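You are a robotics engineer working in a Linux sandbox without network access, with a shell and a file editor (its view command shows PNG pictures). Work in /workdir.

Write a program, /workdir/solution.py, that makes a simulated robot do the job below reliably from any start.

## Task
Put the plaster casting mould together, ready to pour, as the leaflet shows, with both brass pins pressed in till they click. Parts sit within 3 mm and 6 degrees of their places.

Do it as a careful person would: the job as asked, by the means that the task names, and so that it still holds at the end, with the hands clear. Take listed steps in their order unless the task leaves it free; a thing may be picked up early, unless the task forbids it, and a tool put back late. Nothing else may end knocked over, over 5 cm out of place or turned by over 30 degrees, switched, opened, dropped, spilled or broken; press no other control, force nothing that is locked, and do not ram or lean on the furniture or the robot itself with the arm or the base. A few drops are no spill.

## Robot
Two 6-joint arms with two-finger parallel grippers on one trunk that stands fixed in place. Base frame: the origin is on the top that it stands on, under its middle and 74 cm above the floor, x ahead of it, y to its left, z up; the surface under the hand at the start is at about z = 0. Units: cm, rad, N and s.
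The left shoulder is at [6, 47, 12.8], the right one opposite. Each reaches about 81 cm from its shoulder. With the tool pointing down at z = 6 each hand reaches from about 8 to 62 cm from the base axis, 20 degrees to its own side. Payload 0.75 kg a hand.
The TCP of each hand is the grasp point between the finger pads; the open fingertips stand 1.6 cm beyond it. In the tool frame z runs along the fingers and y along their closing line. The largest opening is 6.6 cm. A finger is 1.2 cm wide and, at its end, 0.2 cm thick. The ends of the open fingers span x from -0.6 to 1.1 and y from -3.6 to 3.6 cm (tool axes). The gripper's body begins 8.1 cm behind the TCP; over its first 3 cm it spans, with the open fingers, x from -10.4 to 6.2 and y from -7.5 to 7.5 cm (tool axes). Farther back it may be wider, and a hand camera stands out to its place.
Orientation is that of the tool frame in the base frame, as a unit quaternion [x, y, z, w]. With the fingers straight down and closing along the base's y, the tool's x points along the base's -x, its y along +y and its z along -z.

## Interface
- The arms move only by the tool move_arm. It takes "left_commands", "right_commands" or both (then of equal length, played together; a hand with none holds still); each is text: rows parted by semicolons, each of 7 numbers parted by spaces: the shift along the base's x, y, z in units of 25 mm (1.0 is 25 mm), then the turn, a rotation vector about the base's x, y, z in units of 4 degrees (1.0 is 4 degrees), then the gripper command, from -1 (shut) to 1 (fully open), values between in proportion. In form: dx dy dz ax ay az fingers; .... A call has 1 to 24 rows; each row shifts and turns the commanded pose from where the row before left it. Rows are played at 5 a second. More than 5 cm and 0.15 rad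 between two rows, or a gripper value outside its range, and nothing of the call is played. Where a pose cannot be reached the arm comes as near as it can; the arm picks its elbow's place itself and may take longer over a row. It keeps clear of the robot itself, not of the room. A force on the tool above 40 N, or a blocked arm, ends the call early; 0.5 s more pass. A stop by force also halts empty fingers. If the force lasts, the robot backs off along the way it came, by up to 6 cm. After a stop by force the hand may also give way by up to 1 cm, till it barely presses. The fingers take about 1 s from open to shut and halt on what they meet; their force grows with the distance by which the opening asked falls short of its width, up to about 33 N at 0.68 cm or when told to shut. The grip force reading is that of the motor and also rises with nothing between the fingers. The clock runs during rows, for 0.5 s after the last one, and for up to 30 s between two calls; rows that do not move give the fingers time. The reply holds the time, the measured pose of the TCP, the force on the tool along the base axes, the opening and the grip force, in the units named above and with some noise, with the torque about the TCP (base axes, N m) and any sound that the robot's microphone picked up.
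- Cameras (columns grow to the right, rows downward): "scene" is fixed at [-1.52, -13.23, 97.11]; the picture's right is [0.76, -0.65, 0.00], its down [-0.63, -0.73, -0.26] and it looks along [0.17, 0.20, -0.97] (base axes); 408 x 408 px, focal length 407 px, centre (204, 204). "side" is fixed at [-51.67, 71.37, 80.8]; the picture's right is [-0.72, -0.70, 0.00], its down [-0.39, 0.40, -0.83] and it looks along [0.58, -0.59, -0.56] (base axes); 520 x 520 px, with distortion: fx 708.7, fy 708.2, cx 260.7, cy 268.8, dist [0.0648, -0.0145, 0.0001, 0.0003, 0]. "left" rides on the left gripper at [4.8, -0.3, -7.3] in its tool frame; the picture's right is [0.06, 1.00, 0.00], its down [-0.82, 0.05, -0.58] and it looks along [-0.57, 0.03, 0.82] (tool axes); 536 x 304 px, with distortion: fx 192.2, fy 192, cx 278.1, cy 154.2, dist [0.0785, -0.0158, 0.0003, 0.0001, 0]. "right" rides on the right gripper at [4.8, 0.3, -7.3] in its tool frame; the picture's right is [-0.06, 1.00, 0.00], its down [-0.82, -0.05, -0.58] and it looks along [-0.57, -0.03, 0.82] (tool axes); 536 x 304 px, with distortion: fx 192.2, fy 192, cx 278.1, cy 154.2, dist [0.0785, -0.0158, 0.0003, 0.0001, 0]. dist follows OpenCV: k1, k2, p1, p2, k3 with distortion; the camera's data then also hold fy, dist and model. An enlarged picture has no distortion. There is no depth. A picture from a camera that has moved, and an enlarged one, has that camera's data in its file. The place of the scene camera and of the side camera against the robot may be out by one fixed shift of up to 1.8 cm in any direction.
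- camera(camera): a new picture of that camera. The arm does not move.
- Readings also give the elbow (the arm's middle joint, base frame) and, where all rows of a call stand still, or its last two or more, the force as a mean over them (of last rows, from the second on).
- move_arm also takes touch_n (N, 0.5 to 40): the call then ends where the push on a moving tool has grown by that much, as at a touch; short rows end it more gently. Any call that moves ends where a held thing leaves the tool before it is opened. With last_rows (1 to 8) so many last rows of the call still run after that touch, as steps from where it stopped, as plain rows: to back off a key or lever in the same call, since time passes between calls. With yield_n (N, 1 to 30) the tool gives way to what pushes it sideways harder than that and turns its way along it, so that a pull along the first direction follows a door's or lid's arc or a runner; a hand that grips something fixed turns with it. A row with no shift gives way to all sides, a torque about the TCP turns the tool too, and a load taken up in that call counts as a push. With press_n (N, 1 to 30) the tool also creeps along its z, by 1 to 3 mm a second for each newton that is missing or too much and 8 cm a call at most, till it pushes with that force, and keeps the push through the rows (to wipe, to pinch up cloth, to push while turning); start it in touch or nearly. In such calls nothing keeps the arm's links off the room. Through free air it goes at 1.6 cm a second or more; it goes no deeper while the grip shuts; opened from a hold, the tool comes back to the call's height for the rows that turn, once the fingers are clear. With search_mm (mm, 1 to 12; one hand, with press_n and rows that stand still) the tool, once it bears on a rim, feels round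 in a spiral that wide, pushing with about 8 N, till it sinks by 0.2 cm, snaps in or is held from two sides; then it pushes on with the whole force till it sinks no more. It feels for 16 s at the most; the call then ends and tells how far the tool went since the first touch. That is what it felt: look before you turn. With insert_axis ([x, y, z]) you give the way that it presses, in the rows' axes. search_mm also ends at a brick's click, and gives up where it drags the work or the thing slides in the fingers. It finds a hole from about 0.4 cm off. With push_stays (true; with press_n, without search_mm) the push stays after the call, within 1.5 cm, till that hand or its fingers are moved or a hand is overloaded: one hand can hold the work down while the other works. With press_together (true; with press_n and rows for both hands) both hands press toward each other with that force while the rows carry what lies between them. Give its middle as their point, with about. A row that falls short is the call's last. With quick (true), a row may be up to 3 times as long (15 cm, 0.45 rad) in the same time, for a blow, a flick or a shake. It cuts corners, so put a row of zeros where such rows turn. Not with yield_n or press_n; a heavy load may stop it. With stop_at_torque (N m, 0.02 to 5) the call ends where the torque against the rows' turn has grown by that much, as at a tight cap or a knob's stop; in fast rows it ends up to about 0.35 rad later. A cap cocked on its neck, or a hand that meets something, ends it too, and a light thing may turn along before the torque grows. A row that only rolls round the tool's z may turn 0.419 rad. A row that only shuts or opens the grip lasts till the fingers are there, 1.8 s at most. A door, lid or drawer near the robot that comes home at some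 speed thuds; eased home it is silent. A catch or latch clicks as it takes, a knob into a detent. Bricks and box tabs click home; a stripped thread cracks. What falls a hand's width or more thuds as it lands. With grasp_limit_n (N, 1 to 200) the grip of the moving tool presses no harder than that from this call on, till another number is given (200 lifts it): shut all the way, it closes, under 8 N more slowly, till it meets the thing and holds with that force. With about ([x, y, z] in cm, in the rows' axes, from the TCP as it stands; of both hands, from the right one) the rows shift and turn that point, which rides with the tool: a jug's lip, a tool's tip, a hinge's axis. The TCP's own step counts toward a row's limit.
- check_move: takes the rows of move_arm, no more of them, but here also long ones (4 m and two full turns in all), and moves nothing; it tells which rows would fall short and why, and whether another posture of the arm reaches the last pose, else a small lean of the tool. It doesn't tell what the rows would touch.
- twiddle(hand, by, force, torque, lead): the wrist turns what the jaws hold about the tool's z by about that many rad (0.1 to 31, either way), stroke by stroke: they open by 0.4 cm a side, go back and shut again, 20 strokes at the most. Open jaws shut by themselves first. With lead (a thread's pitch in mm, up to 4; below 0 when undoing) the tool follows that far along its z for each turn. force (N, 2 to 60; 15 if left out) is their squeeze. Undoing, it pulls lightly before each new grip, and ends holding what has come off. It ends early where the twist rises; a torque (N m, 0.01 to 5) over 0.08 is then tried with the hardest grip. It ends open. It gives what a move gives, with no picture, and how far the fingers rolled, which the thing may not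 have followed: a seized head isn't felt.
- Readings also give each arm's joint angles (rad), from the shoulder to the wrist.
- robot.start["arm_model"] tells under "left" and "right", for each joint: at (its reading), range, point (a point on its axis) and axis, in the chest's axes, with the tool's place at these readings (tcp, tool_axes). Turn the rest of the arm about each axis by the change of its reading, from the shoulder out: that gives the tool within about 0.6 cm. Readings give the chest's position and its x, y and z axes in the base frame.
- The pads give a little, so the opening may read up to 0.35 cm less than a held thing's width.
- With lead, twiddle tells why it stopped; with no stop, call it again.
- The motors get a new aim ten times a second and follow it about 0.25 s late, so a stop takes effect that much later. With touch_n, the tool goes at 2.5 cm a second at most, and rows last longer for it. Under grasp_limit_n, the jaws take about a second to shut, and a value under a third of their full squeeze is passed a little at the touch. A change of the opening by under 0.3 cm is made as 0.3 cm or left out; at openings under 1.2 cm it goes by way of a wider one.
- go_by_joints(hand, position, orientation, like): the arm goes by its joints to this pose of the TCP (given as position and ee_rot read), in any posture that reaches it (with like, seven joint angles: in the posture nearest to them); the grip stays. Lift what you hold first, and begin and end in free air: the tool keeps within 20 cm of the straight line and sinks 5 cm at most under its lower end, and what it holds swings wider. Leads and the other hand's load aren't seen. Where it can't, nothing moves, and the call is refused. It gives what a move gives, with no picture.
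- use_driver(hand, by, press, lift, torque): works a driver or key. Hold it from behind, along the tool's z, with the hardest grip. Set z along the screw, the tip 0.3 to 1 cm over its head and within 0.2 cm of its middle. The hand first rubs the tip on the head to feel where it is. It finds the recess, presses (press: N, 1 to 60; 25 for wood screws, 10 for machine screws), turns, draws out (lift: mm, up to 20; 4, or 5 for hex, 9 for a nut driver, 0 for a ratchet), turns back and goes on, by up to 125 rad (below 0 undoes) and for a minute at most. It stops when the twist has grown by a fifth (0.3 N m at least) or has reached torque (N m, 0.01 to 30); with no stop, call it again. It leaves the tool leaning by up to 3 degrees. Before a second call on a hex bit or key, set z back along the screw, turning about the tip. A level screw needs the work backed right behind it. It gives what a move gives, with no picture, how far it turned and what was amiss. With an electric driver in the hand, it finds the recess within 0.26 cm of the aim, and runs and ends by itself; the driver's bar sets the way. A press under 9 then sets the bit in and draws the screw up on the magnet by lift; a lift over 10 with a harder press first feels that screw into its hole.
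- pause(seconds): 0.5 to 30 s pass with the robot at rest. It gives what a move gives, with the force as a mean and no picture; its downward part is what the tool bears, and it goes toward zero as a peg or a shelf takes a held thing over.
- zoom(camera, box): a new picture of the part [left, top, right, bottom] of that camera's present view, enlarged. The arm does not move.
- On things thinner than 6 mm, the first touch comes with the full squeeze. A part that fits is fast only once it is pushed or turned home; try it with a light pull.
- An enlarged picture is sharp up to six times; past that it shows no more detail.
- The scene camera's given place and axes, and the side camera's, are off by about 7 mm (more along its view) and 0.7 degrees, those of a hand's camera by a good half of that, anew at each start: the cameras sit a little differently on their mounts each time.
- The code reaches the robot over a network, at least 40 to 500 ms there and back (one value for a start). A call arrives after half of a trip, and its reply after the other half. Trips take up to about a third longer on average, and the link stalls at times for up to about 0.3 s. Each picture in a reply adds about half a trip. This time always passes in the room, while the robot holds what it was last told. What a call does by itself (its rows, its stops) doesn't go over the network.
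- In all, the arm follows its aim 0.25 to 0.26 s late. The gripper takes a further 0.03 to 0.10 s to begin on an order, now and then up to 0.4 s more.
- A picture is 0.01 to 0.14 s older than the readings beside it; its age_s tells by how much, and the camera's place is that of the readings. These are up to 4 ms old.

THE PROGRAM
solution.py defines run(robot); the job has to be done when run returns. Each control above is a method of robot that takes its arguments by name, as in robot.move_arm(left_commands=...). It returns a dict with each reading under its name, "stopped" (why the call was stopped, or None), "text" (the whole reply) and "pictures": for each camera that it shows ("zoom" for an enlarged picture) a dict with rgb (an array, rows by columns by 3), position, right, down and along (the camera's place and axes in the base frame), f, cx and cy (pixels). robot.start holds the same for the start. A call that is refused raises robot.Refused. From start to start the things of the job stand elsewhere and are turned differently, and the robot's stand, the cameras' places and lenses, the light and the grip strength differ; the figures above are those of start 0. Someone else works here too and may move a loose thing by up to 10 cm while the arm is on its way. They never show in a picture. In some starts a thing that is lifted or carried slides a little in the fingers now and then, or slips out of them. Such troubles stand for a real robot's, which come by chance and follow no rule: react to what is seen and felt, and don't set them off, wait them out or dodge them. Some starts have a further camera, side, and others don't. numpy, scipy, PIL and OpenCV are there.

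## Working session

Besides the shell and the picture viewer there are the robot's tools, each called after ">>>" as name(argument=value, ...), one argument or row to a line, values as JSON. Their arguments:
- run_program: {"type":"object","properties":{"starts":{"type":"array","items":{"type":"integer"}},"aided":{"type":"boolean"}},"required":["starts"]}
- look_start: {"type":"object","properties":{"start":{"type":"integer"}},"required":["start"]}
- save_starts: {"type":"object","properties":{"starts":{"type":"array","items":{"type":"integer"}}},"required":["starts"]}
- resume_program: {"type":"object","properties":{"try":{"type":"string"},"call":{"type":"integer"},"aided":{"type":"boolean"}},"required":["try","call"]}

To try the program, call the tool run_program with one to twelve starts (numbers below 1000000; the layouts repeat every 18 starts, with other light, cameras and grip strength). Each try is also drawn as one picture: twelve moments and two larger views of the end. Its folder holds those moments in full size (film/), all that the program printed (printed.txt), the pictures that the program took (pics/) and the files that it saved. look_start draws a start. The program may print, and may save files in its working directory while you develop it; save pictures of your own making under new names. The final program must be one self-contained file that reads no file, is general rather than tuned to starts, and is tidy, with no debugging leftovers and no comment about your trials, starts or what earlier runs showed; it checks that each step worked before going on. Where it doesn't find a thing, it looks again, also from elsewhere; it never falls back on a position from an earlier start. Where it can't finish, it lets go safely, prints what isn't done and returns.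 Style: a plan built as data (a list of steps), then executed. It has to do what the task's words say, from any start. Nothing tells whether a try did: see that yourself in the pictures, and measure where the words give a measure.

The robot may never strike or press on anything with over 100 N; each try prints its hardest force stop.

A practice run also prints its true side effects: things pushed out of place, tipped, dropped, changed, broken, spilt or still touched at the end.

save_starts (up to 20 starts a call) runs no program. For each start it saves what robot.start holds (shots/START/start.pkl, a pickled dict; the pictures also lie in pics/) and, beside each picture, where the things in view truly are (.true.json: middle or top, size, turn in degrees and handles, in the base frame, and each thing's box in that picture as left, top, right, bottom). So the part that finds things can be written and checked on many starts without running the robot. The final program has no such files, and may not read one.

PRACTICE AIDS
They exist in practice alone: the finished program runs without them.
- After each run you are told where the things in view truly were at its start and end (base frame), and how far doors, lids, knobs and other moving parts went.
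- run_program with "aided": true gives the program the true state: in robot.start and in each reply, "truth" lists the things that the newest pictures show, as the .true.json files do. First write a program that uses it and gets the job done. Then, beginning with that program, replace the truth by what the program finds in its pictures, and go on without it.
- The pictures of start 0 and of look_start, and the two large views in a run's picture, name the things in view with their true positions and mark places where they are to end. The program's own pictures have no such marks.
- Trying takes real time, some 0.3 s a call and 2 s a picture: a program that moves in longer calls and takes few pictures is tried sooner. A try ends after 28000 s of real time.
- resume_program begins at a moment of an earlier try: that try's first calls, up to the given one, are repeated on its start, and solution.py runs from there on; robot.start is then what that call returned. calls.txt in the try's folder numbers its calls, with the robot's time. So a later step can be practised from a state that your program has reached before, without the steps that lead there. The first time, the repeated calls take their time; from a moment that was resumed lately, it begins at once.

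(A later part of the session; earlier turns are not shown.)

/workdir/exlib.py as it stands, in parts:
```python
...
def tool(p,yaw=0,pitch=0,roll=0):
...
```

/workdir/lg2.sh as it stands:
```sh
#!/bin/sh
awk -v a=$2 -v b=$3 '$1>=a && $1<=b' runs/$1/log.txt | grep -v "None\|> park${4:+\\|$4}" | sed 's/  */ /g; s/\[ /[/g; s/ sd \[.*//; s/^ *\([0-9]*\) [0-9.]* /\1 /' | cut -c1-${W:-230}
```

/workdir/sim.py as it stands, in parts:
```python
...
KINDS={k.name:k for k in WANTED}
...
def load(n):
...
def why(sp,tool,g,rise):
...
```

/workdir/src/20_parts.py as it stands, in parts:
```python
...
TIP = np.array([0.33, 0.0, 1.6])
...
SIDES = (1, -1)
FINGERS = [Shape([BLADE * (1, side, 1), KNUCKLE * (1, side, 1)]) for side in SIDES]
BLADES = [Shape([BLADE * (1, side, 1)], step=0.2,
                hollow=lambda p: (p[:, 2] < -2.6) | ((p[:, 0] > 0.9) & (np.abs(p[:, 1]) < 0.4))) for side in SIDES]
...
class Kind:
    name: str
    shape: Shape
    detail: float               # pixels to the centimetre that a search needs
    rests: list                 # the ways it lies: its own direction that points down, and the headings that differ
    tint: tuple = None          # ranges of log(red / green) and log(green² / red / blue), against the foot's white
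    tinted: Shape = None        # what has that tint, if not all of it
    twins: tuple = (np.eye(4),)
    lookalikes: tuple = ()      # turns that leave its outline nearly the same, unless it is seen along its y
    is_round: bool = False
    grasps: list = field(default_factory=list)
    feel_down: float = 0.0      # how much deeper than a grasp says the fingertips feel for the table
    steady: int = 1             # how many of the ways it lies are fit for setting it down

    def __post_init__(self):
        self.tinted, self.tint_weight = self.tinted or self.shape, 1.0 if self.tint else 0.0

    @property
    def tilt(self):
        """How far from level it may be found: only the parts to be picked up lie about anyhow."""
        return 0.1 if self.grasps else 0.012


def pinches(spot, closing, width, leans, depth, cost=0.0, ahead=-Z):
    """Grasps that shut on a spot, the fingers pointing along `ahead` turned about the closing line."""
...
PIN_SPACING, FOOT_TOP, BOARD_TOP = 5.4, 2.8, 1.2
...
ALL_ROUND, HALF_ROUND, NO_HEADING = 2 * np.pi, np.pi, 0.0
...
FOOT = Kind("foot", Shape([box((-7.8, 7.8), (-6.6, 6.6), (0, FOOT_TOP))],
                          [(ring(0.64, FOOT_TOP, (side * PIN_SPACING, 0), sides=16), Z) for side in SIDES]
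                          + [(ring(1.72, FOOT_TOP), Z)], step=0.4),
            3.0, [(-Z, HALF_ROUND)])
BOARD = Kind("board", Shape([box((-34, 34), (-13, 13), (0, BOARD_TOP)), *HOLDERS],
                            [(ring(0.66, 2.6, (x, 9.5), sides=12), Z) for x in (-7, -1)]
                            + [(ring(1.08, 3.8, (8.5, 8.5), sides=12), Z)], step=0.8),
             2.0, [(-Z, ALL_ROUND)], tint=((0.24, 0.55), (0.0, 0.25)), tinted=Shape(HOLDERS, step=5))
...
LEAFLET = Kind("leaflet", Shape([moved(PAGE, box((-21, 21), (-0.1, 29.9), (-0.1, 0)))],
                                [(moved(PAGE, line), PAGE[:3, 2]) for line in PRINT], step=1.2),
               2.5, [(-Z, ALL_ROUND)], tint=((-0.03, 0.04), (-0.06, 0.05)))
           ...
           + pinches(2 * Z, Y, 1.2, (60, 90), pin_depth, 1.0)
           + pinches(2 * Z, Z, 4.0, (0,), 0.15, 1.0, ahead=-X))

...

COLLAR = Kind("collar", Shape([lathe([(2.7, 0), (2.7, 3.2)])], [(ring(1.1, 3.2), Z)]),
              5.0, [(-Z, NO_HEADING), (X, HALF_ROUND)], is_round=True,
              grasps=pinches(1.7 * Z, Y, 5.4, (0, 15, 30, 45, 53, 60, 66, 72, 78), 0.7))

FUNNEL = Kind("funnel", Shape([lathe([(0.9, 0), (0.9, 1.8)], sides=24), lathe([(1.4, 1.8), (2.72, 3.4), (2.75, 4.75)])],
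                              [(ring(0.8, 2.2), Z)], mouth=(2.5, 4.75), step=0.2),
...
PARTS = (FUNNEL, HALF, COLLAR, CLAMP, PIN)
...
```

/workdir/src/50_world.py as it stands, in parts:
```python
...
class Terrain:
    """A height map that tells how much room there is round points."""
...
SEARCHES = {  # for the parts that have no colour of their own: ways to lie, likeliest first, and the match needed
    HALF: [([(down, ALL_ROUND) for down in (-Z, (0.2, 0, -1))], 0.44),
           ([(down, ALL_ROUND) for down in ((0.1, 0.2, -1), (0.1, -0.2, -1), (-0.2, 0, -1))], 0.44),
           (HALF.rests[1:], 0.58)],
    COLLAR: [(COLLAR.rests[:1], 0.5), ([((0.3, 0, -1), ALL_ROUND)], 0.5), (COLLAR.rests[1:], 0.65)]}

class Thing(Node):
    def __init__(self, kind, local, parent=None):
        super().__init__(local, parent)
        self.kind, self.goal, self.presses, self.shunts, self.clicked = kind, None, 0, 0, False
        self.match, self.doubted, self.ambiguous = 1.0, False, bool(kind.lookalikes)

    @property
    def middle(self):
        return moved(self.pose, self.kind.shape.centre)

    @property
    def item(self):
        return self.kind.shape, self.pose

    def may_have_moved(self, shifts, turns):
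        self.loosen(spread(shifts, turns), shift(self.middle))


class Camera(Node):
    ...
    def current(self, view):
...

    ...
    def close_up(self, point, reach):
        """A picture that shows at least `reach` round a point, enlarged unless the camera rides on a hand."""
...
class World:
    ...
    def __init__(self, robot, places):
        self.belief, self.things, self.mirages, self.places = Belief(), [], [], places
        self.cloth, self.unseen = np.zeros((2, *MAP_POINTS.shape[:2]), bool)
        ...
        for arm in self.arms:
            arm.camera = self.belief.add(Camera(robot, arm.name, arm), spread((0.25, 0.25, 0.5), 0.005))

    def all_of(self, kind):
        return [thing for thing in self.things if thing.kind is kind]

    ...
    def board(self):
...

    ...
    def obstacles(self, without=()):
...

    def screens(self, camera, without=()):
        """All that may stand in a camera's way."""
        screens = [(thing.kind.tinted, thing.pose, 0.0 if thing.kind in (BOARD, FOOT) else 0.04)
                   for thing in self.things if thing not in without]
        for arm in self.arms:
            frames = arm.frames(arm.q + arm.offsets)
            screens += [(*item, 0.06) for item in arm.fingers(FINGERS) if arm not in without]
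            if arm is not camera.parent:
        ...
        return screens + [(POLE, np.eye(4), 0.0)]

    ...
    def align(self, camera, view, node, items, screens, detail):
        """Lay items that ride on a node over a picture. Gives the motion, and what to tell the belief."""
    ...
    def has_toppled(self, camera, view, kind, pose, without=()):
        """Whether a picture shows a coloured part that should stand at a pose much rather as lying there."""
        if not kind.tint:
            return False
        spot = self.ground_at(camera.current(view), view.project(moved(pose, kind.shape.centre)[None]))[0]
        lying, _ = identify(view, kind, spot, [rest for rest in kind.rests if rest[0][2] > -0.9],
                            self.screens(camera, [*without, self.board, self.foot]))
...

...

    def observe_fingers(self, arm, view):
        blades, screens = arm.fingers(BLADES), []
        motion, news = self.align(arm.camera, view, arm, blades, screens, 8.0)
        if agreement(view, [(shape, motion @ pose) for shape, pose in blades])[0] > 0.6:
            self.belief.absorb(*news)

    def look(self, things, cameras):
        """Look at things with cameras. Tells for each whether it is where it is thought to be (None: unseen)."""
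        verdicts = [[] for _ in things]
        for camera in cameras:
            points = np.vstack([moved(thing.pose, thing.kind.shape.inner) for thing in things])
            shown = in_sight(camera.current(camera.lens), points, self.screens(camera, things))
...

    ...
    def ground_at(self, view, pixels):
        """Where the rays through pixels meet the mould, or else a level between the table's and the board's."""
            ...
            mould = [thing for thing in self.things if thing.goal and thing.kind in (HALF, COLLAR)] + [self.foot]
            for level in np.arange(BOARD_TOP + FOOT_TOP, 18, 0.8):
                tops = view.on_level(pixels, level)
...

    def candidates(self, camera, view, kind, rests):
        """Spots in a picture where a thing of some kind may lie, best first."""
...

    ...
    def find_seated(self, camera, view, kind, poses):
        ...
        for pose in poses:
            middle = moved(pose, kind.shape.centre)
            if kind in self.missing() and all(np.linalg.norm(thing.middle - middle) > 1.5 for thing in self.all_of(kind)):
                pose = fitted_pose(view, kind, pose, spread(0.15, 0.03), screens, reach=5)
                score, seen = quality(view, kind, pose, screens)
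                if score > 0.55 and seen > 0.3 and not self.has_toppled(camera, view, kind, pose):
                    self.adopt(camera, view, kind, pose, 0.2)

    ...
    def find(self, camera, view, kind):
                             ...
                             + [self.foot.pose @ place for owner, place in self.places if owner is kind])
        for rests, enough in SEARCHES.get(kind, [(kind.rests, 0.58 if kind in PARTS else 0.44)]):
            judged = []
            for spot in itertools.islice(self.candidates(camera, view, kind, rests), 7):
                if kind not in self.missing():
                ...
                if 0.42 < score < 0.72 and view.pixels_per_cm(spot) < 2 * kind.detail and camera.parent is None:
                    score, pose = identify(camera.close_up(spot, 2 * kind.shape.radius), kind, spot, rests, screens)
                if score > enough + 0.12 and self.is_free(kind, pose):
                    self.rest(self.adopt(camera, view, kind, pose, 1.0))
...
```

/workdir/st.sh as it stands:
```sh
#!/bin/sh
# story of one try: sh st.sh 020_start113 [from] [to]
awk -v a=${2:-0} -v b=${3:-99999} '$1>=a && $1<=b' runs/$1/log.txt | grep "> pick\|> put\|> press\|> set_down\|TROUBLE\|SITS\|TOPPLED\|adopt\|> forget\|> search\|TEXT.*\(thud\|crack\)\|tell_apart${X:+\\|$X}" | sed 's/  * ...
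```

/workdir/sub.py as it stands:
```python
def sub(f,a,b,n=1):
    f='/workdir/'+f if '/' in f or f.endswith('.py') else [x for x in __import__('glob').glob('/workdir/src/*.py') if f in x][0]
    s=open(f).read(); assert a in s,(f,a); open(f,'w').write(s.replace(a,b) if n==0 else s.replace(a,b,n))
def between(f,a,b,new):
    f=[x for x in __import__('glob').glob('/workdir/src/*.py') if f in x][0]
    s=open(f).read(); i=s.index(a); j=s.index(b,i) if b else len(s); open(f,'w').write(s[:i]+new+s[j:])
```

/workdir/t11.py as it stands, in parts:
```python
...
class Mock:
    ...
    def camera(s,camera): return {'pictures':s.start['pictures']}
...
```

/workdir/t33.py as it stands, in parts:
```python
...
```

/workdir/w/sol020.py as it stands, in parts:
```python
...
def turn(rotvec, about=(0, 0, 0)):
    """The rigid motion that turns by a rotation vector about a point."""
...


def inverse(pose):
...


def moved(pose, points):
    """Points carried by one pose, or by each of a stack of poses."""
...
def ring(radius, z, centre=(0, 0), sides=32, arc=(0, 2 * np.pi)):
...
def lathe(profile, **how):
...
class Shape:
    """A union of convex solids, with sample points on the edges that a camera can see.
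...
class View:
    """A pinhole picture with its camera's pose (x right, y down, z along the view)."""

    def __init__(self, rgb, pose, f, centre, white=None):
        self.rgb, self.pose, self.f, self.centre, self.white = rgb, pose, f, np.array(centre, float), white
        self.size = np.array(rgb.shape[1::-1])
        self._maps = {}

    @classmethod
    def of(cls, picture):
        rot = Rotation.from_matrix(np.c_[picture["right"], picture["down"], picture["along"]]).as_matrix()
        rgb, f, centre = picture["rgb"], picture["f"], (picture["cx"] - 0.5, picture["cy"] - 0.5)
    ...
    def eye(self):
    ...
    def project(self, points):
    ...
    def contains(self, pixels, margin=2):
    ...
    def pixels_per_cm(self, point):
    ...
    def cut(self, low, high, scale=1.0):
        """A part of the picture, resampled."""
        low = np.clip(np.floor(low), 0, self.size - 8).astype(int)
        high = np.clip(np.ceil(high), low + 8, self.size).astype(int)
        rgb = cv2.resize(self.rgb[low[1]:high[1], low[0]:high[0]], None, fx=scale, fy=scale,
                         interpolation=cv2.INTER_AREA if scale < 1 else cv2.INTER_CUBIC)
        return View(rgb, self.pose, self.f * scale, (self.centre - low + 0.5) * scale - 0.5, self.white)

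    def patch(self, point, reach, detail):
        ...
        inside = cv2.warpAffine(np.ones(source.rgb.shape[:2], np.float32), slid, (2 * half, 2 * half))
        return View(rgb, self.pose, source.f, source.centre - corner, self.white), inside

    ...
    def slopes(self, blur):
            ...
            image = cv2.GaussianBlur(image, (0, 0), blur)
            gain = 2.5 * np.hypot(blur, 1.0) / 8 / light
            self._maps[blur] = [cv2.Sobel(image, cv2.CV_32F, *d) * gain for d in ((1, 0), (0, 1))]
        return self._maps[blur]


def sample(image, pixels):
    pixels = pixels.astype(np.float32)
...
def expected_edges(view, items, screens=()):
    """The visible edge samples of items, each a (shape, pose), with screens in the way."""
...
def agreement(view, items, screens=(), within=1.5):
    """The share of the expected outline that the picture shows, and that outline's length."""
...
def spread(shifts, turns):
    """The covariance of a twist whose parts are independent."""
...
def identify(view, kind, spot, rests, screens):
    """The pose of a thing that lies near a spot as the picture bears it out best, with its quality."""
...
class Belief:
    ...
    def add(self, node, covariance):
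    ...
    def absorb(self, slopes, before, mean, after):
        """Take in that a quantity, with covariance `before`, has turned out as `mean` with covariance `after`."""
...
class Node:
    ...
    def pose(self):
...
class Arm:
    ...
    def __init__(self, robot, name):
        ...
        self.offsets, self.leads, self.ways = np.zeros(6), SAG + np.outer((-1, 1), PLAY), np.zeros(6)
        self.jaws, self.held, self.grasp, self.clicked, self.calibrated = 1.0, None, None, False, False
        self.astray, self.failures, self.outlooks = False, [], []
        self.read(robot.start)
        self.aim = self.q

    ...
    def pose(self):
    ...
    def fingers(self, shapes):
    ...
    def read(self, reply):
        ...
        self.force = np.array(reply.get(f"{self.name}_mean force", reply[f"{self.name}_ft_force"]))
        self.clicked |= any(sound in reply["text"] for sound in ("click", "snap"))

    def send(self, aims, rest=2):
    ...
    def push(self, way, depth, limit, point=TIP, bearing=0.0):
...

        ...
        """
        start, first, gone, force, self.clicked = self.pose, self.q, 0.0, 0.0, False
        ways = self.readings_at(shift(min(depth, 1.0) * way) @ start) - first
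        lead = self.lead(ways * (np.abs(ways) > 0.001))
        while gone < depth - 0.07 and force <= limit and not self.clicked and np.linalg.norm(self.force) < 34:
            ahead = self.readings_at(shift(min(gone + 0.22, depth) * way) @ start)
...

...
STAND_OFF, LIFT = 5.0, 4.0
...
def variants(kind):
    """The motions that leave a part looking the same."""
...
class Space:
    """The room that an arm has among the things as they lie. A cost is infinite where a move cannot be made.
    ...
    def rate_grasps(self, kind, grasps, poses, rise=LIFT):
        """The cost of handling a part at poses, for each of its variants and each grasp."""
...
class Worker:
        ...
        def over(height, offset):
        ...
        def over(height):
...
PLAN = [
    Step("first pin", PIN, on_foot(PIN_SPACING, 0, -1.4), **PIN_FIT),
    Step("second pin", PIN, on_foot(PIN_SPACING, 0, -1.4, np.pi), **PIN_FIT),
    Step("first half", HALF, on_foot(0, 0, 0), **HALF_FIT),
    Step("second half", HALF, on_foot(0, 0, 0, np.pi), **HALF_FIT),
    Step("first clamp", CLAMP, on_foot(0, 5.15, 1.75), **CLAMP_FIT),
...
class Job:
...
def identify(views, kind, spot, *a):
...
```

```bash
cd /workdir && sh st.sh 020_start120 | cut -c1-100; cat > t41.py <<'E'
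from dev import *
import sim,types
things,cloth,start=sim.load(sys.argv[1]); d=pickle.load(open(sys.argv[1],'rb'))
job=Job(types.SimpleNamespace(start=start,Refused=Exception),PLAN); w=job.world; w.heaps=lambda:cloth
for k,p in things: w.things.append(w.belief.add(Thing(sim.KINDS[k],p),spread(.1,.01)))
for a,(q,o,*_) in zip(w.arms,d['arms']): a.calibrated=True; a.q=q; a.offsets=o
t=w.all_of(sim.KINDS[sys.argv[2]])[int(sys.argv[3])]; T=Terrain(w.obstacles([t])); print(t.middle,'in board',moved(inverse(w.board.pose),t.middle),'axis',w.board.pose[:3,:3].T@t.pose[:3,2])
for a in w.arms:
    sp=Space(a,T); V=variants(t.kind); c=sp.rate_grasps(t.kind,t.kind.grasps,t.pose)
    for k in np.argsort(c.ravel())[:8]:
        v,g=np.unravel_index(k,c.shape); g_=t.kind.grasps[g]; tool=t.pose@V[v]@g_.pose
        if np.isfinite(c[v,g]): print(a.name,f'c{c[v,g]:.1f}+{g_.cost:.1f} lean{np.degrees(np.arccos(-g_.pose[2,2])):.0f} w{g_.width}',sim.why(sp,tool,g_,LIFT),'z',w.board.pose[:3,:3].T@tool[:3,2],'x',w.board.pose[:3,:3].T@tool[:3,0])
E
python3 t41.py runs/020_start120/world0246.pkl pin 1;python3 t41.py runs/020_start120/world0246.pkl pin 0 | head -1;  sh lg2.sh 020_start120 231 247 | cut -c1-200
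```

```text
10 adopt foot@[17.3 3.1 2.9] tilt 0
10 adopt board@[19.8 -2. 1.4] tilt 1
10 adopt funnel@[20.3 -16. 2.4] tilt 2
10 adopt half@[15.9 -24.9 6.5] tilt 1
10 adopt half@[21.1 19.9 6.5] tilt 0
10 adopt collar@[28.4 -20.8 3. ] tilt 0
10 tell_apart scene clamp@[15. 35.2 1.7] [-0.57 0.82 0.01] -> [-0.57 0.82 0.01] ambiguous
10 adopt clamp@[15. 35.2 1.7] tilt 90
10 tell_apart scene clamp@[31.7 20.7 2.3] [0. 0. 1.] -> [0. 0. 1.] 
10 adopt clamp@[31.7 20.7 2.3] tilt 0
10 adopt pin@[5.5 -11.6 0.5] tilt 90
10 adopt pin@[29.4 -14.5 1.1] tilt 88
41 (pin@[27. -14.8 1.8] cost 12.7 right lean 70 w1.2 stop P([10.7 -11.4 1.8]
44 (pin@[3.4 -12.4 0.6] cost 12.6 right lean 90 w4.0 stop P([14.8 -32.3 1.8]
55 TROUBLE the fingers did not get the pin
63 (pin@[27.1 -14.8 1.8] cost 14.7 right lean 80 w1.2 stop P([21.5 -12.3 1.8]
82 > set_down right 3 poses
103 (pin@[21.5 -10.6 1.8] cost 2.9 right lean 61 w1.2 )
123 > put right G([11.07 3.69 2.58])
153 SITS first pin [-0.7 -1.7 10.3] 5.6deg TRUE [-0. -3. 11.] t175
153 > press pin@[11.2 3.8 5.6]
182 SITS first pin [-1.9 -1.1 4.5] 1.4deg TRUE [-1. -2. 7.] t175
182 > press pin@[11.2 3.8 5. ]
208 SITS first pin [-1.2 -0.9 3.5] 0.8deg TRUE [-0. -2. 5.] t177
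208 > press pin@[11.2 3.8 4.9]
230 SITS first pin [-0. -0.5 -0.2] 0.3deg TRUE [0. -1. 0.] t179
230 (pin@[3.4 -12.4 0.6] cost 15.3 right lean 90 w4.0 stop P([15.7 -32.4 1.8]
246 TROUBLE the fingers did not get the pin
254 (pin@[3.4 -12.4 0.6] cost 21.7 right lean 90 w4.0 stop P([15.7 -32.4 1.8]
268 TROUBLE the fingers did not get the pin
276 (pin@[3.5 -12.4 0.6] cost 24.6 right lean 90 w4.0 stop P([22.6 -25.1 1.7]
289 TROUBLE the fingers did not get the pin
297 (pin@[3.5 -12.4 0.6] cost 27.4 right lean 90 w4.0 stop P([22.6 -25.1 1.7]
310 TROUBLE the fingers did not get the pin
318 (pin@[3.5 -12.4 0.6] cost 30.4 right lean 90 w4.0 stop P([22.6 -25.1 1.7]
335 TROUBLE the fingers did not get the pin
343 (pin@[3.5 -12.4 0.6] cost 33.5 right lean 90 w4.0 stop P([15.7 -32.4 1.8]
357 TROUBLE the fingers did not get the pin
[11.02  3.74  4.55] in board [-6.16 -7.33  4.61] axis [0. 0. 1.]
right c0.0+2.2 lean39 w1.2 (tilt39 f1.25@0 b2.8 q1:0.14 s0.0) z [-0.15 -0.61 -0.77] x [-0.19 -0.75  0.63]
right c0.0+2.1 lean30 w1.2 (tilt30 f1.35@0 b4.0 q1:0.08 s0.0) z [-0.12 -0.49 -0.86] x [-0.21 -0.84  0.5 ]
right c0.0+2.1 lean30 w1.2 (tilt30 f1.35@0 b4.0 q1:0.08 s0.0) z [-0.24 -0.44 -0.86] x [-0.42 -0.76  0.5 ]
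right c0.0+2.2 lean39 w1.2 (tilt39 f1.25@0 b2.8 q1:0.14 s0.0) z [-0.31 -0.55 -0.78] x [-0.38 -0.68  0.63]
right c0.0+2.1 lean30 w1.2 (tilt30 f1.35@0 b3.2 q1:0.06 s0.0) z [-0.35 -0.36 -0.86] x [-0.6  -0.62  0.5 ]
right c0.0+2.2 lean39 w1.2 (tilt39 f1.25@0 b2.8 q1:0.12 s0.0) z [-0.44 -0.46 -0.78] x [-0.54 -0.56  0.63]
right c0.0+2.1 lean30 w1.2 (tilt30 f1.35@0 b4.0 q1:0.07 s0.0) z [ 0.01 -0.5  -0.86] x [ 0.02 -0.86  0.5 ]
right c0.1+2.2 lean39 w1.2 (tilt39 f1.25@0 b2.8 q1:0.12 s0.1) z [ 0.01 -0.63 -0.78] x [ 0.02 -0.77  0.63]
left c0.0+2.1 lean30 w1.2 (tilt30 f1.35@0 b1.8 q1:0.11 s0.0) z [ 0.26 -0.43 -0.86] x [ 0.45 -0.74  0.5 ]
left c0.0+2.1 lean30 w1.2 (tilt30 f1.35@0 b2.5 q1:0.11 s0.0) z [ 0.14 -0.48 -0.86] x [ 0.24 -0.83  0.5 ]
left c0.0+2.2 lean39 w1.2 (tilt39 f1.25@0 b2.8 q1:0.15 s0.0) z [ 0.01 -0.63 -0.78] x [ 0.02 -0.77  0.63]
left c0.0+2.1 lean30 w1.2 (tilt30 f1.35@0 b4.0 q1:0.10 s0.0) z [ 0.01 -0.5  -0.86] x [ 0.02 -0.86  0.5 ]
left c0.0+2.2 lean39 w1.2 (tilt39 f1.25@0 b2.8 q1:0.12 s0.0) z [-0.15 -0.61 -0.77] x [-0.19 -0.75  0.63]
left c0.0+2.1 lean30 w1.2 (tilt30 f1.35@0 b4.0 q1:0.07 s0.0) z [-0.12 -0.49 -0.86] x [-0.21 -0.84  0.5 ]
left c0.0+2.2 lean39 w1.2 (tilt39 f1.25@0 b2.8 q1:0.07 s0.0) z [-0.31 -0.55 -0.78] x [-0.38 -0.68  0.63]
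left c0.1+2.2 lean39 w1.2 (tilt39 f1.25@0 b1.5 q1:0.18 s0.0) z [ 0.17 -0.61 -0.78] x [ 0.22 -0.74  0.63]
[  3.38 -12.34   0.6 ] in board [  9.85 -15.12   0.64] axis [-0.99 -0.15  0.  ]
234 jaws 6.60 -> 6.59
235 o118 fingers 0.90 w6.59 [-0. -0. 0.] offsets [17. 1. 3. -30. 11. -64.]
235 o119 right pin True q0.78 seen1.00 d0 mm [-0. 0.2 -0.2] deg [0.3 -0. 0.3]
236 jaws 4.90 -> 4.89
238 settle 2 calls miss mm [-0.5 -0.1 0.3] 0.2deg
239 o120 right pin True q0.76 seen1.00 d0 mm [-0. 0.1 -0.1] deg [-0. 0. 0.1]
241 settle 2 calls miss mm [0.1 1. -0.1] 0.4deg
246 push 1.39 lim 4 -> 0.41 -1,0,-0.9|2,2,6 -1,0,-1.1|2,2,8 -3,-0,-2.4|3,2,7 -3,-0,-2.5|7,4,12 -3,-0,-2.3|2,2,0
246 jaws 4.91 -> 4.91
246 TROUBLE the fingers did not get the pin
246 > take_stock
246 > get_clear right
247 > get_clear left
247 > survey
```

```bash
cd /workdir && python3 t41.py runs/020_start120/world0246.pkl pin 0; sh lg2.sh 020_start120 230 234 | cut -c1-200; python3 t33.py 020_start120 238 246 right pin | cut -c1-200; ls runs/020_start120/pics | awk -F_ '$1>=230 && $1<=246' | head
```

```text
[  3.38 -12.34   0.6 ] in board [  9.85 -15.12   0.64] axis [-0.99 -0.15  0.  ]
right c4.0+1.0 lean90 w4.0 (tilt45 f0.12@0 b0.5 q1:0.08 s0.0) z [ 0.1  -0.7  -0.71] x [-0.11  0.7  -0.71]
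right c4.0+1.0 lean90 w4.0 (tilt45 f0.12@0 b0.5 q1:0.08 s0.0) z [ 0.1  -0.7  -0.71] x [-0.11  0.7  -0.71]
230 o116 side foot True q0.87 seen0.89 d1 mm [-0.1 0.2 -0.1] deg [-0. -0. -0.]
230 o117 side pin True q0.90 seen0.62 d0 mm [-0.1 -0. 0. ] deg [-0.1 0.2 -1. ]
230 SITS first pin [-0. -0.5 -0.2] 0.3deg TRUE [0. -1. 0.] t179 footerr [-7. 2. -0.]
230 > advance second pin
230 > make_sure pin@[3.4 -12.4 0.6]
230 > pick T(pin@[3.4 -12.4 0.6] cost 15.3 right lean 90 w4.0 stop P([15.7 -32.4 1.8] z[1. 0. 0.] x[0. 0. -1.]))
230 > travel right P([7.7 -11.7 5.4] z[-0.7 -0.11 -0.71] x[0.7 0.11 -0.71])
234 jaws 6.60 -> 6.59
238 [6.2, -11.3, 3.82] [ 0. -0.  2.] 4.89 0.1 3 [([11.7, 3.6, 4.6], 179), ([4.1, -12.4, 0.6], 90)] []
239 camera [([11.7, 3.6, 4.6], 179), ([4.1, -12.4, 0.6], 90)]
240 [5.3, -11.45, 2.93] [1. 1. 2.] 4.89 0.1 3 [([11.7, 3.6, 4.6], 179), ([4.1, -12.4, 0.6], 90)] []
241 [5.42, -11.3, 2.92] [-1. -4.  1.] 4.89 0.1 3 [([11.7, 3.6, 4.6], 179), ([4.1, -12.4, 0.6], 90)] []
242 [5.34, -11.29, 2.83] [2. 2. 6.] 4.89 0.2 3 [([11.7, 3.6, 4.6], 179), ([4.1, -12.4, 0.6], 90)] []
243 [5.31, -11.28, 2.81] [2. 2. 8.] 4.91 0.4 3 [([11.7, 3.6, 4.6], 179), ([4.1, -12.4, 0.6], 90)] []
244 [5.09, -11.32, 2.67] [3. 2. 7.] 4.89 0.0 3 [([11.7, 3.6, 4.6], 179), ([4.1, -12.4, 0.6], 90)] []
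245 [5.09, -11.3, 2.66] [ 7.  4. 12.] 4.91 0.6 3 [([11.7, 3.6, 4.6], 179), ([4.1, -12.4, 0.6], 90)] []
246 [5.1, -11.31, 2.68] [2. 2. 0.] 4.91 0.2 3 [([11.7, 3.6, 4.6], 179), ([4.1, -12.4, 0.6], 90)] []
237_left.json
237_left.png
238_zoom.json
238_zoom.png
239_zoom.json
239_zoom.png
242_left.json
242_left.png
```

```bash
cd /workdir && sh st.sh 019_start12 | grep -v adopt | head -14; for r in 019_start12 020_start120; do python3 - $r <<'E'
import pickle,sys
r=pickle.load(open(f'runs/{sys.argv[1]}/rec.pkl','rb'))
T=r[0][2]['truth']; T=T['things'] if isinstance(T,dict) else T
print([(t['name'],t['centre'],t.get('yaw')) for t in T if 'pin' in t['name'] or 'board' in t['name']])
E
done; python3 - <<'E'
import json,glob,numpy as np
for n in range(18):
    T=json.load(open(f'/workdir/shots/{n}/pics/000_scene.true.json'))['things']
    B=[t for t in T if 'board' in t['name']][0]; a=np.radians(B['yaw']); R=np.array([[np.cos(a),np.sin(a)],[-np.sin(a),np.cos(a)]])
    out=[]
    for t in T:
        if t['name'].split()[-1] in('pin','clamp','half','collar','funnel') and t['foot_top_z'][0]<.9:
            p=R@(np.array(t['centre'][:2])-B['centre'][:2]); out.append(f"{t['name'].split()[-1]} {t['centre'][:2]} b({p[0]:.1f},{p[1]:.1f}) t{t['tilt']}")
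    print(n,'; '.join(out))
E
```

```text
44 (pin@[27. -14.9 1.8] cost 12.4 right lean 80 w1.2 stop P([21.4 -12.5 1.8]
64 > set_down right 3 poses
83 (pin@[21.4 -10.5 1.8] cost 2.8 right lean 61 w1.2 )
106 > put right G([11.07 3.6 2.61])
167 SITS first pin [0.2 -0.2 10.4] 0.4deg TRUE [0. -0. 10.] t1
167 > press pin@[11.1 3.6 5.7]
198 SITS first pin [-0. -0.4 0.2] 0.4deg TRUE [-1. -1. -0.] t1
198 (pin@[3.3 -12.5 0.6] cost 16.3 right lean 90 w4.0 stop P([23.5 -28.2 1.8]
213 TROUBLE the fingers did not get the pin
223 (pin@[3.4 -12.5 0.6] cost 19.6 right lean 90 w4.0 stop P([23.5 -28.2 1.8]
242 > set_down right 16 poses
261 (pin@[22.3 -26.4 1.8] cost 2.1 right lean 47 w1.2 )
281 > put right G([21.57 1.31 2.6 ])
333 SITS second pin [-0.1 -0. 5.6] 0.2deg TRUE [-0. 0. 7.] t1
[('locating pin', [27.6, -15.0, 1.8], -141.0), ('locating pin', [4.1, -12.4, 0.6], -171.0), ('mould ware board', [19.0, -2.5, 1.9], -90.0)]
[('locating pin', [27.6, -15.0, 1.8], -141.0), ('locating pin', [4.1, -12.4, 0.6], -171.0), ('mould ware board', [19.0, -2.5, 1.9], -90.0)]
0 half [2.0, -26.5] b(24.0,-17.0) t10; funnel [33.7, -13.1] b(10.6,14.7) t63
1 half [3.4, -26.1] b(23.6,-15.6) t15; clamp [2.8, 24.1] b(-26.6,-16.2) t90; half [5.4, 15.9] b(-18.4,-13.6) t10
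2 half [4.6, -23.0] b(20.5,-14.4) t10; half [3.9, 21.7] b(-24.2,-15.1) t9
3 clamp [30.0, 33.5] b(-36.0,11.0) t0; collar [33.5, -3.5] b(1.0,14.5) t19
4 clamp [31.8, 34.2] b(-36.7,12.8) t90
5 
6 clamp [39.9, -47.0] b(-39.2,11.6) t90; pin [35.4, -14.0] b(-6.2,16.1) t90
7 half [69.2, 11.7] b(18.3,-17.1) t11; clamp [39.7, -44.5] b(-38.4,11.4) t90
8 clamp [26.6, 32.8] b(-35.3,7.6) t0
9 collar [67.8, 5.1] b(12.8,-14.5) t19; pin [39.0, -3.7] b(3.0,14.0) t90
10 half [2.3, -21.0] b(18.5,-16.7) t12; clamp [3.5, 26.7] b(-29.2,-15.5) t108
11 clamp [1.5, 25.0] b(-27.5,-17.5) t90; collar [33.5, -24.5] b(22.0,14.5) t19; funnel [34.9, -12.0] b(9.5,15.9) t63; pin [33.1, -1.3] b(-1.2,14.1) t90
12 clamp [13.2, 34.3] b(-36.8,-5.8) t90; pin [4.1, -12.4] b(9.9,-14.9) t90
13 clamp [4.2, 12.0] b(-14.0,-15.8) t90; funnel [33.7, -10.1] b(7.6,14.0) t81
14 
15 
16 clamp [22.9, 33.5] b(-36.0,3.9) t0
17 clamp [27.9, 35.2] b(-37.7,8.9) t90; half [2.3, 23.5] b(-26.0,-16.7) t11; funnel [33.0, -7.1] b(4.6,14.0) t81; pin [32.5, -15.2] b(12.7,13.5) t127
```

```bash
cd /workdir && cat > e1.py <<'E'
from sub import *
# ---- parts
sub('20_','''    lookalikes: tuple = ()      # turns that leave its outline nearly the same, unless it is seen along its y
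''','''    lookalikes: tuple = ()      # turns that leave its outline nearly the same, unless it is seen from one direction
    telling: tuple = (0, 1, 0)  # that direction
''')
sub('20_','''           + pinches(2 * Z, Z, 4.0, (0,), 0.15, 1.0, ahead=-X))''',
'''           + [grasp for side in SIDES for grasp in pinches(2 * Z + side * Y / 4, Z, 4.0, (0, 7.5), 0.15, 1.0, ahead=-X)])''')
between('20_','COLLAR = Kind(','FUNNEL = Kind(','''COLLAR = Kind("collar", Shape([lathe([(2.7, 0), (2.7, 3.2)])], [(ring(1.1, 3.2), Z), (ring(1.8, 0), -Z)]),
              5.0, [(-Z, NO_HEADING), (X, ALL_ROUND), (Z, NO_HEADING)], is_round=True, steady=2,
              lookalikes=(turn(X * np.pi, 1.6 * Z),), telling=(0, 0.5, 0.87),
              grasps=pinches(1.7 * Z, Y, 5.4, (0, 15, 30, 45, 53, 60, 66, 72, 78), 0.7)
              + pinches(1.6 * Z, Y, 5.4, (90, 105, 120, 128, 135, 150), 0.7, 1.0))

''')
# ---- vision
sub('30_','''    """A pinhole picture with its camera's pose (x right, y down, z along the view)."""

    def __init__(self, rgb, pose, f, centre, white=None):
        self.rgb, self.pose, self.f, self.centre, self.white = rgb, pose, f, np.array(centre, float), white
        self.size = np.array(rgb.shape[1::-1])
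        self._maps = {}
''','''    """A pinhole picture with its camera's pose (x right, y down, z along the view).

    Edges at the points listed as `explained` belong to things that are known, and are passed over.
    """

    def __init__(self, rgb, pose, f, centre, white=None, explained=()):
        self.rgb, self.pose, self.f, self.centre, self.white = rgb, pose, f, np.array(centre, float), white
        self.size, self.explained = np.array(rgb.shape[1::-1]), explained
        self._maps = {}
''')
sub('30_','''        low = np.clip(np.floor(low), 0, self.size - 8).astype(int)
        high = np.clip(np.ceil(high), low + 8, self.size).astype(int)
''','''        least = np.minimum(8 + int(1 / scale), self.size)
        low = np.clip(np.floor(low), 0, self.size - least).astype(int)
        high = np.clip(np.ceil(high), low + least, self.size).astype(int)
''')
sub('30_','''(self.centre - low + 0.5) * scale - 0.5, self.white)''','''(self.centre - low + 0.5) * scale - 0.5, self.white, self.explained)''')
sub('30_','''source.centre - corner, self.white), inside''','''source.centre - corner, self.white, self.explained), inside''')
sub('30_','''            gain = 2.5 * np.hypot(blur, 1.0) / 8 / light
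''','''            gain = 2.5 * np.hypot(blur, 1.0) / 8 / light
            if len(self.explained):
                pixels = self.project(self.explained)
                for point, pixel in zip(*(values[self.contains(pixels)] for values in (self.explained, pixels))):
                    cv2.circle(gain, np.rint(pixel).astype(int), round(max(0.3 * self.pixels_per_cm(point), 2)), 0, -1)
''')
# ---- arm
sub('40_','''        self.jaws, self.held, self.grasp, self.clicked, self.calibrated = 1.0, None, None, False, False
        self.astray, self.failures, self.outlooks = False, [], []
''','''        self.jaws, self.held, self.grasp, self.dropped, self.clicks = 1.0, None, None, False, 0
        self.calibrated, self.astray, self.failures, self.outlooks, self.tips = False, False, [], [], []
''')
sub('40_','''        self.clicked |= any(sound in reply["text"] for sound in ("click", "snap"))
''','''        self.clicks += any(sound in reply["text"] for sound in ("click", "snap"))
        self.dropped |= "left the tool" in (reply.get("stopped") or "")
''')
sub('40_','''        start, first, gone, force, self.clicked = self.pose, self.q, 0.0, 0.0, False
''','''        start, first, gone, force, clicks = self.pose, self.q, 0.0, 0.0, self.clicks
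''')
sub('40_','''and not self.clicked and np''','''and self.clicks == clicks and np''')
# ---- world
sub('50_','''    COLLAR: [(COLLAR.rests[:1], 0.5), ([((0.3, 0, -1), ALL_ROUND)], 0.5), (COLLAR.rests[1:], 0.65)]}''',
'''    COLLAR: [(COLLAR.rests[::2], 0.5), ([((0.3, 0, -1), ALL_ROUND)], 0.5), (COLLAR.rests[1:2], 0.6)]}''')
sub('50_','''    @property
    def item(self):''','''    @property
    def bottom(self):
        return moved(self.pose, self.kind.shape.corners)[:, 2].min()

    @property
    def item(self):''')
sub('50_','''            arm.camera = self.belief.add(Camera(robot, arm.name, arm), spread((0.25, 0.25, 0.5), 0.005))
''','''            arm.camera = self.belief.add(Camera(robot, arm.name, arm), spread((0.25, 0.25, 0.5), 0.005))
            self.observe_fingers(arm, arm.camera.lens)
''')
sub('50_','''        """All that may stand in a camera's way."""
        screens = [(thing.kind.tinted, thing.pose, 0.0 if thing.kind in (BOARD, FOOT) else 0.04)
                   for thing in self.things if thing not in without]
''','''        """All that may stand in a camera's way to some things. The board itself hides only what lies beside it."""
        beside = any(thing.kind in PARTS and thing.bottom < BOARD_TOP / 2 for thing in without)
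        screens = [(thing.kind.shape if beside else thing.kind.tinted, thing.pose, 0.04 * (thing.kind in PARTS))
                   for thing in self.things if thing not in without]
''')
sub('50_','''for item in arm.fingers(FINGERS) if arm not in without]''','''for item in arm.fingers(FINGERS)]''')
sub('50_','''        if not kind.tint:
            return False
        spot = self.ground_at(camera.current(view), view.project(moved(pose, kind.shape.centre)[None]))[0]
''','''        middle = moved(pose, kind.shape.centre)
        spot = self.ground_at(camera.current(view), view.project(middle[None]))[0]
        if not kind.tint or np.linalg.norm(spot - middle) > 30:
            return False
''')
between('50_','''    def observe_fingers(''','''    def look(self''','''    def observe_fingers(self, arm, view):
        """Learn how a hand's camera sits from its open fingers, once two pictures agree on where they are."""
        blades = arm.fingers(BLADES)
        motion, news = self.align(arm.camera, view, arm, blades, [], 8.0)
        if motion is not None and agreement(view, [(shape, motion @ pose) for shape, pose in blades])[0] > 0.6:
            tip = moved(inverse(arm.camera.pose) @ motion @ arm.pose, TIP)
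            if any(np.linalg.norm(tip - earlier) < 0.15 for earlier in arm.tips):
                self.belief.absorb(*news)
            arm.tips.append(tip)

''')
sub('50_','''np.arange(BOARD_TOP + FOOT_TOP, 18, 0.8):''','''np.arange(BOARD_TOP + FOOT_TOP, min(18, view.eye[2] - 2), 0.8):''')
sub('50_','''        for rests, enough in SEARCHES.get(kind, [(kind.rests, 0.58 if kind in PARTS else 0.44)]):
            judged = []
''','''        for rests, enough in SEARCHES.get(kind, [(kind.rests, 0.58 if kind in PARTS else 0.44)]):
            judged, view = [], self.unexplained(view) if kind in SEARCHES else view
''')
sub('50_','''                    score, pose = identify(camera.close_up(spot, 2 * kind.shape.radius), kind, spot, rests, screens)
''','''                    closer = camera.close_up(spot, 2 * kind.shape.radius)
                    closer.explained = view.explained
                    score, pose = identify(closer, kind, spot, rests, screens)
''')
sub('50_','''    def candidates(self, camera''','''    def unexplained(self, view):
        """A picture without the edges of the things that are known."""
        edges = expected_edges(view, [thing.item for thing in self.things if thing.kind not in (BOARD, LEAFLET)])
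        return View(view.rgb, view.pose, view.f, view.centre, view.white, edges.points)

    def candidates(self, camera''')
E
python3 e1.py; grep -n "screens(" src/*.py | cut -c1-150
```

```text
src/50_world.py:184:    def screens(self, camera, without=()):
src/50_world.py:212:        screens = self.screens(camera, [thing])
src/50_world.py:231:        screens, known, options = self.screens(camera, [thing]), self.belief.covariance, []
src/50_world.py:245:        kind, screens, motions = thing.kind, self.screens(camera, [thing]), (np.eye(4), *thing.kind.lookalikes)
src/50_world.py:263:                            self.screens(camera, [*without, self.board, self.foot]))
src/50_world.py:264:        return lying > max(quality(view, kind, pose, self.screens(camera, without))[0] + 0.12, 0.65)
src/50_world.py:294:            shown = in_sight(camera.current(camera.lens), points, self.screens(camera, things))
src/50_world.py:361:        found, kept, screens = [], [], self.screens(camera, self.all_of(BOARD) + self.all_of(FOOT))
src/50_world.py:394:        screens = self.screens(camera)
src/50_world.py:410:                options.append((quality(view, LEAFLET, pose, self.screens(camera))[0], pose))
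src/50_world.py:434:                screens = self.screens(camera, self.all_of(BOARD) + self.all_of(FOOT))
src/70_skills.py:90:        unseen = np.where(in_sight(scene.current(scene.lens), spots, world.screens(scene)), 0.05, 1.0)
```

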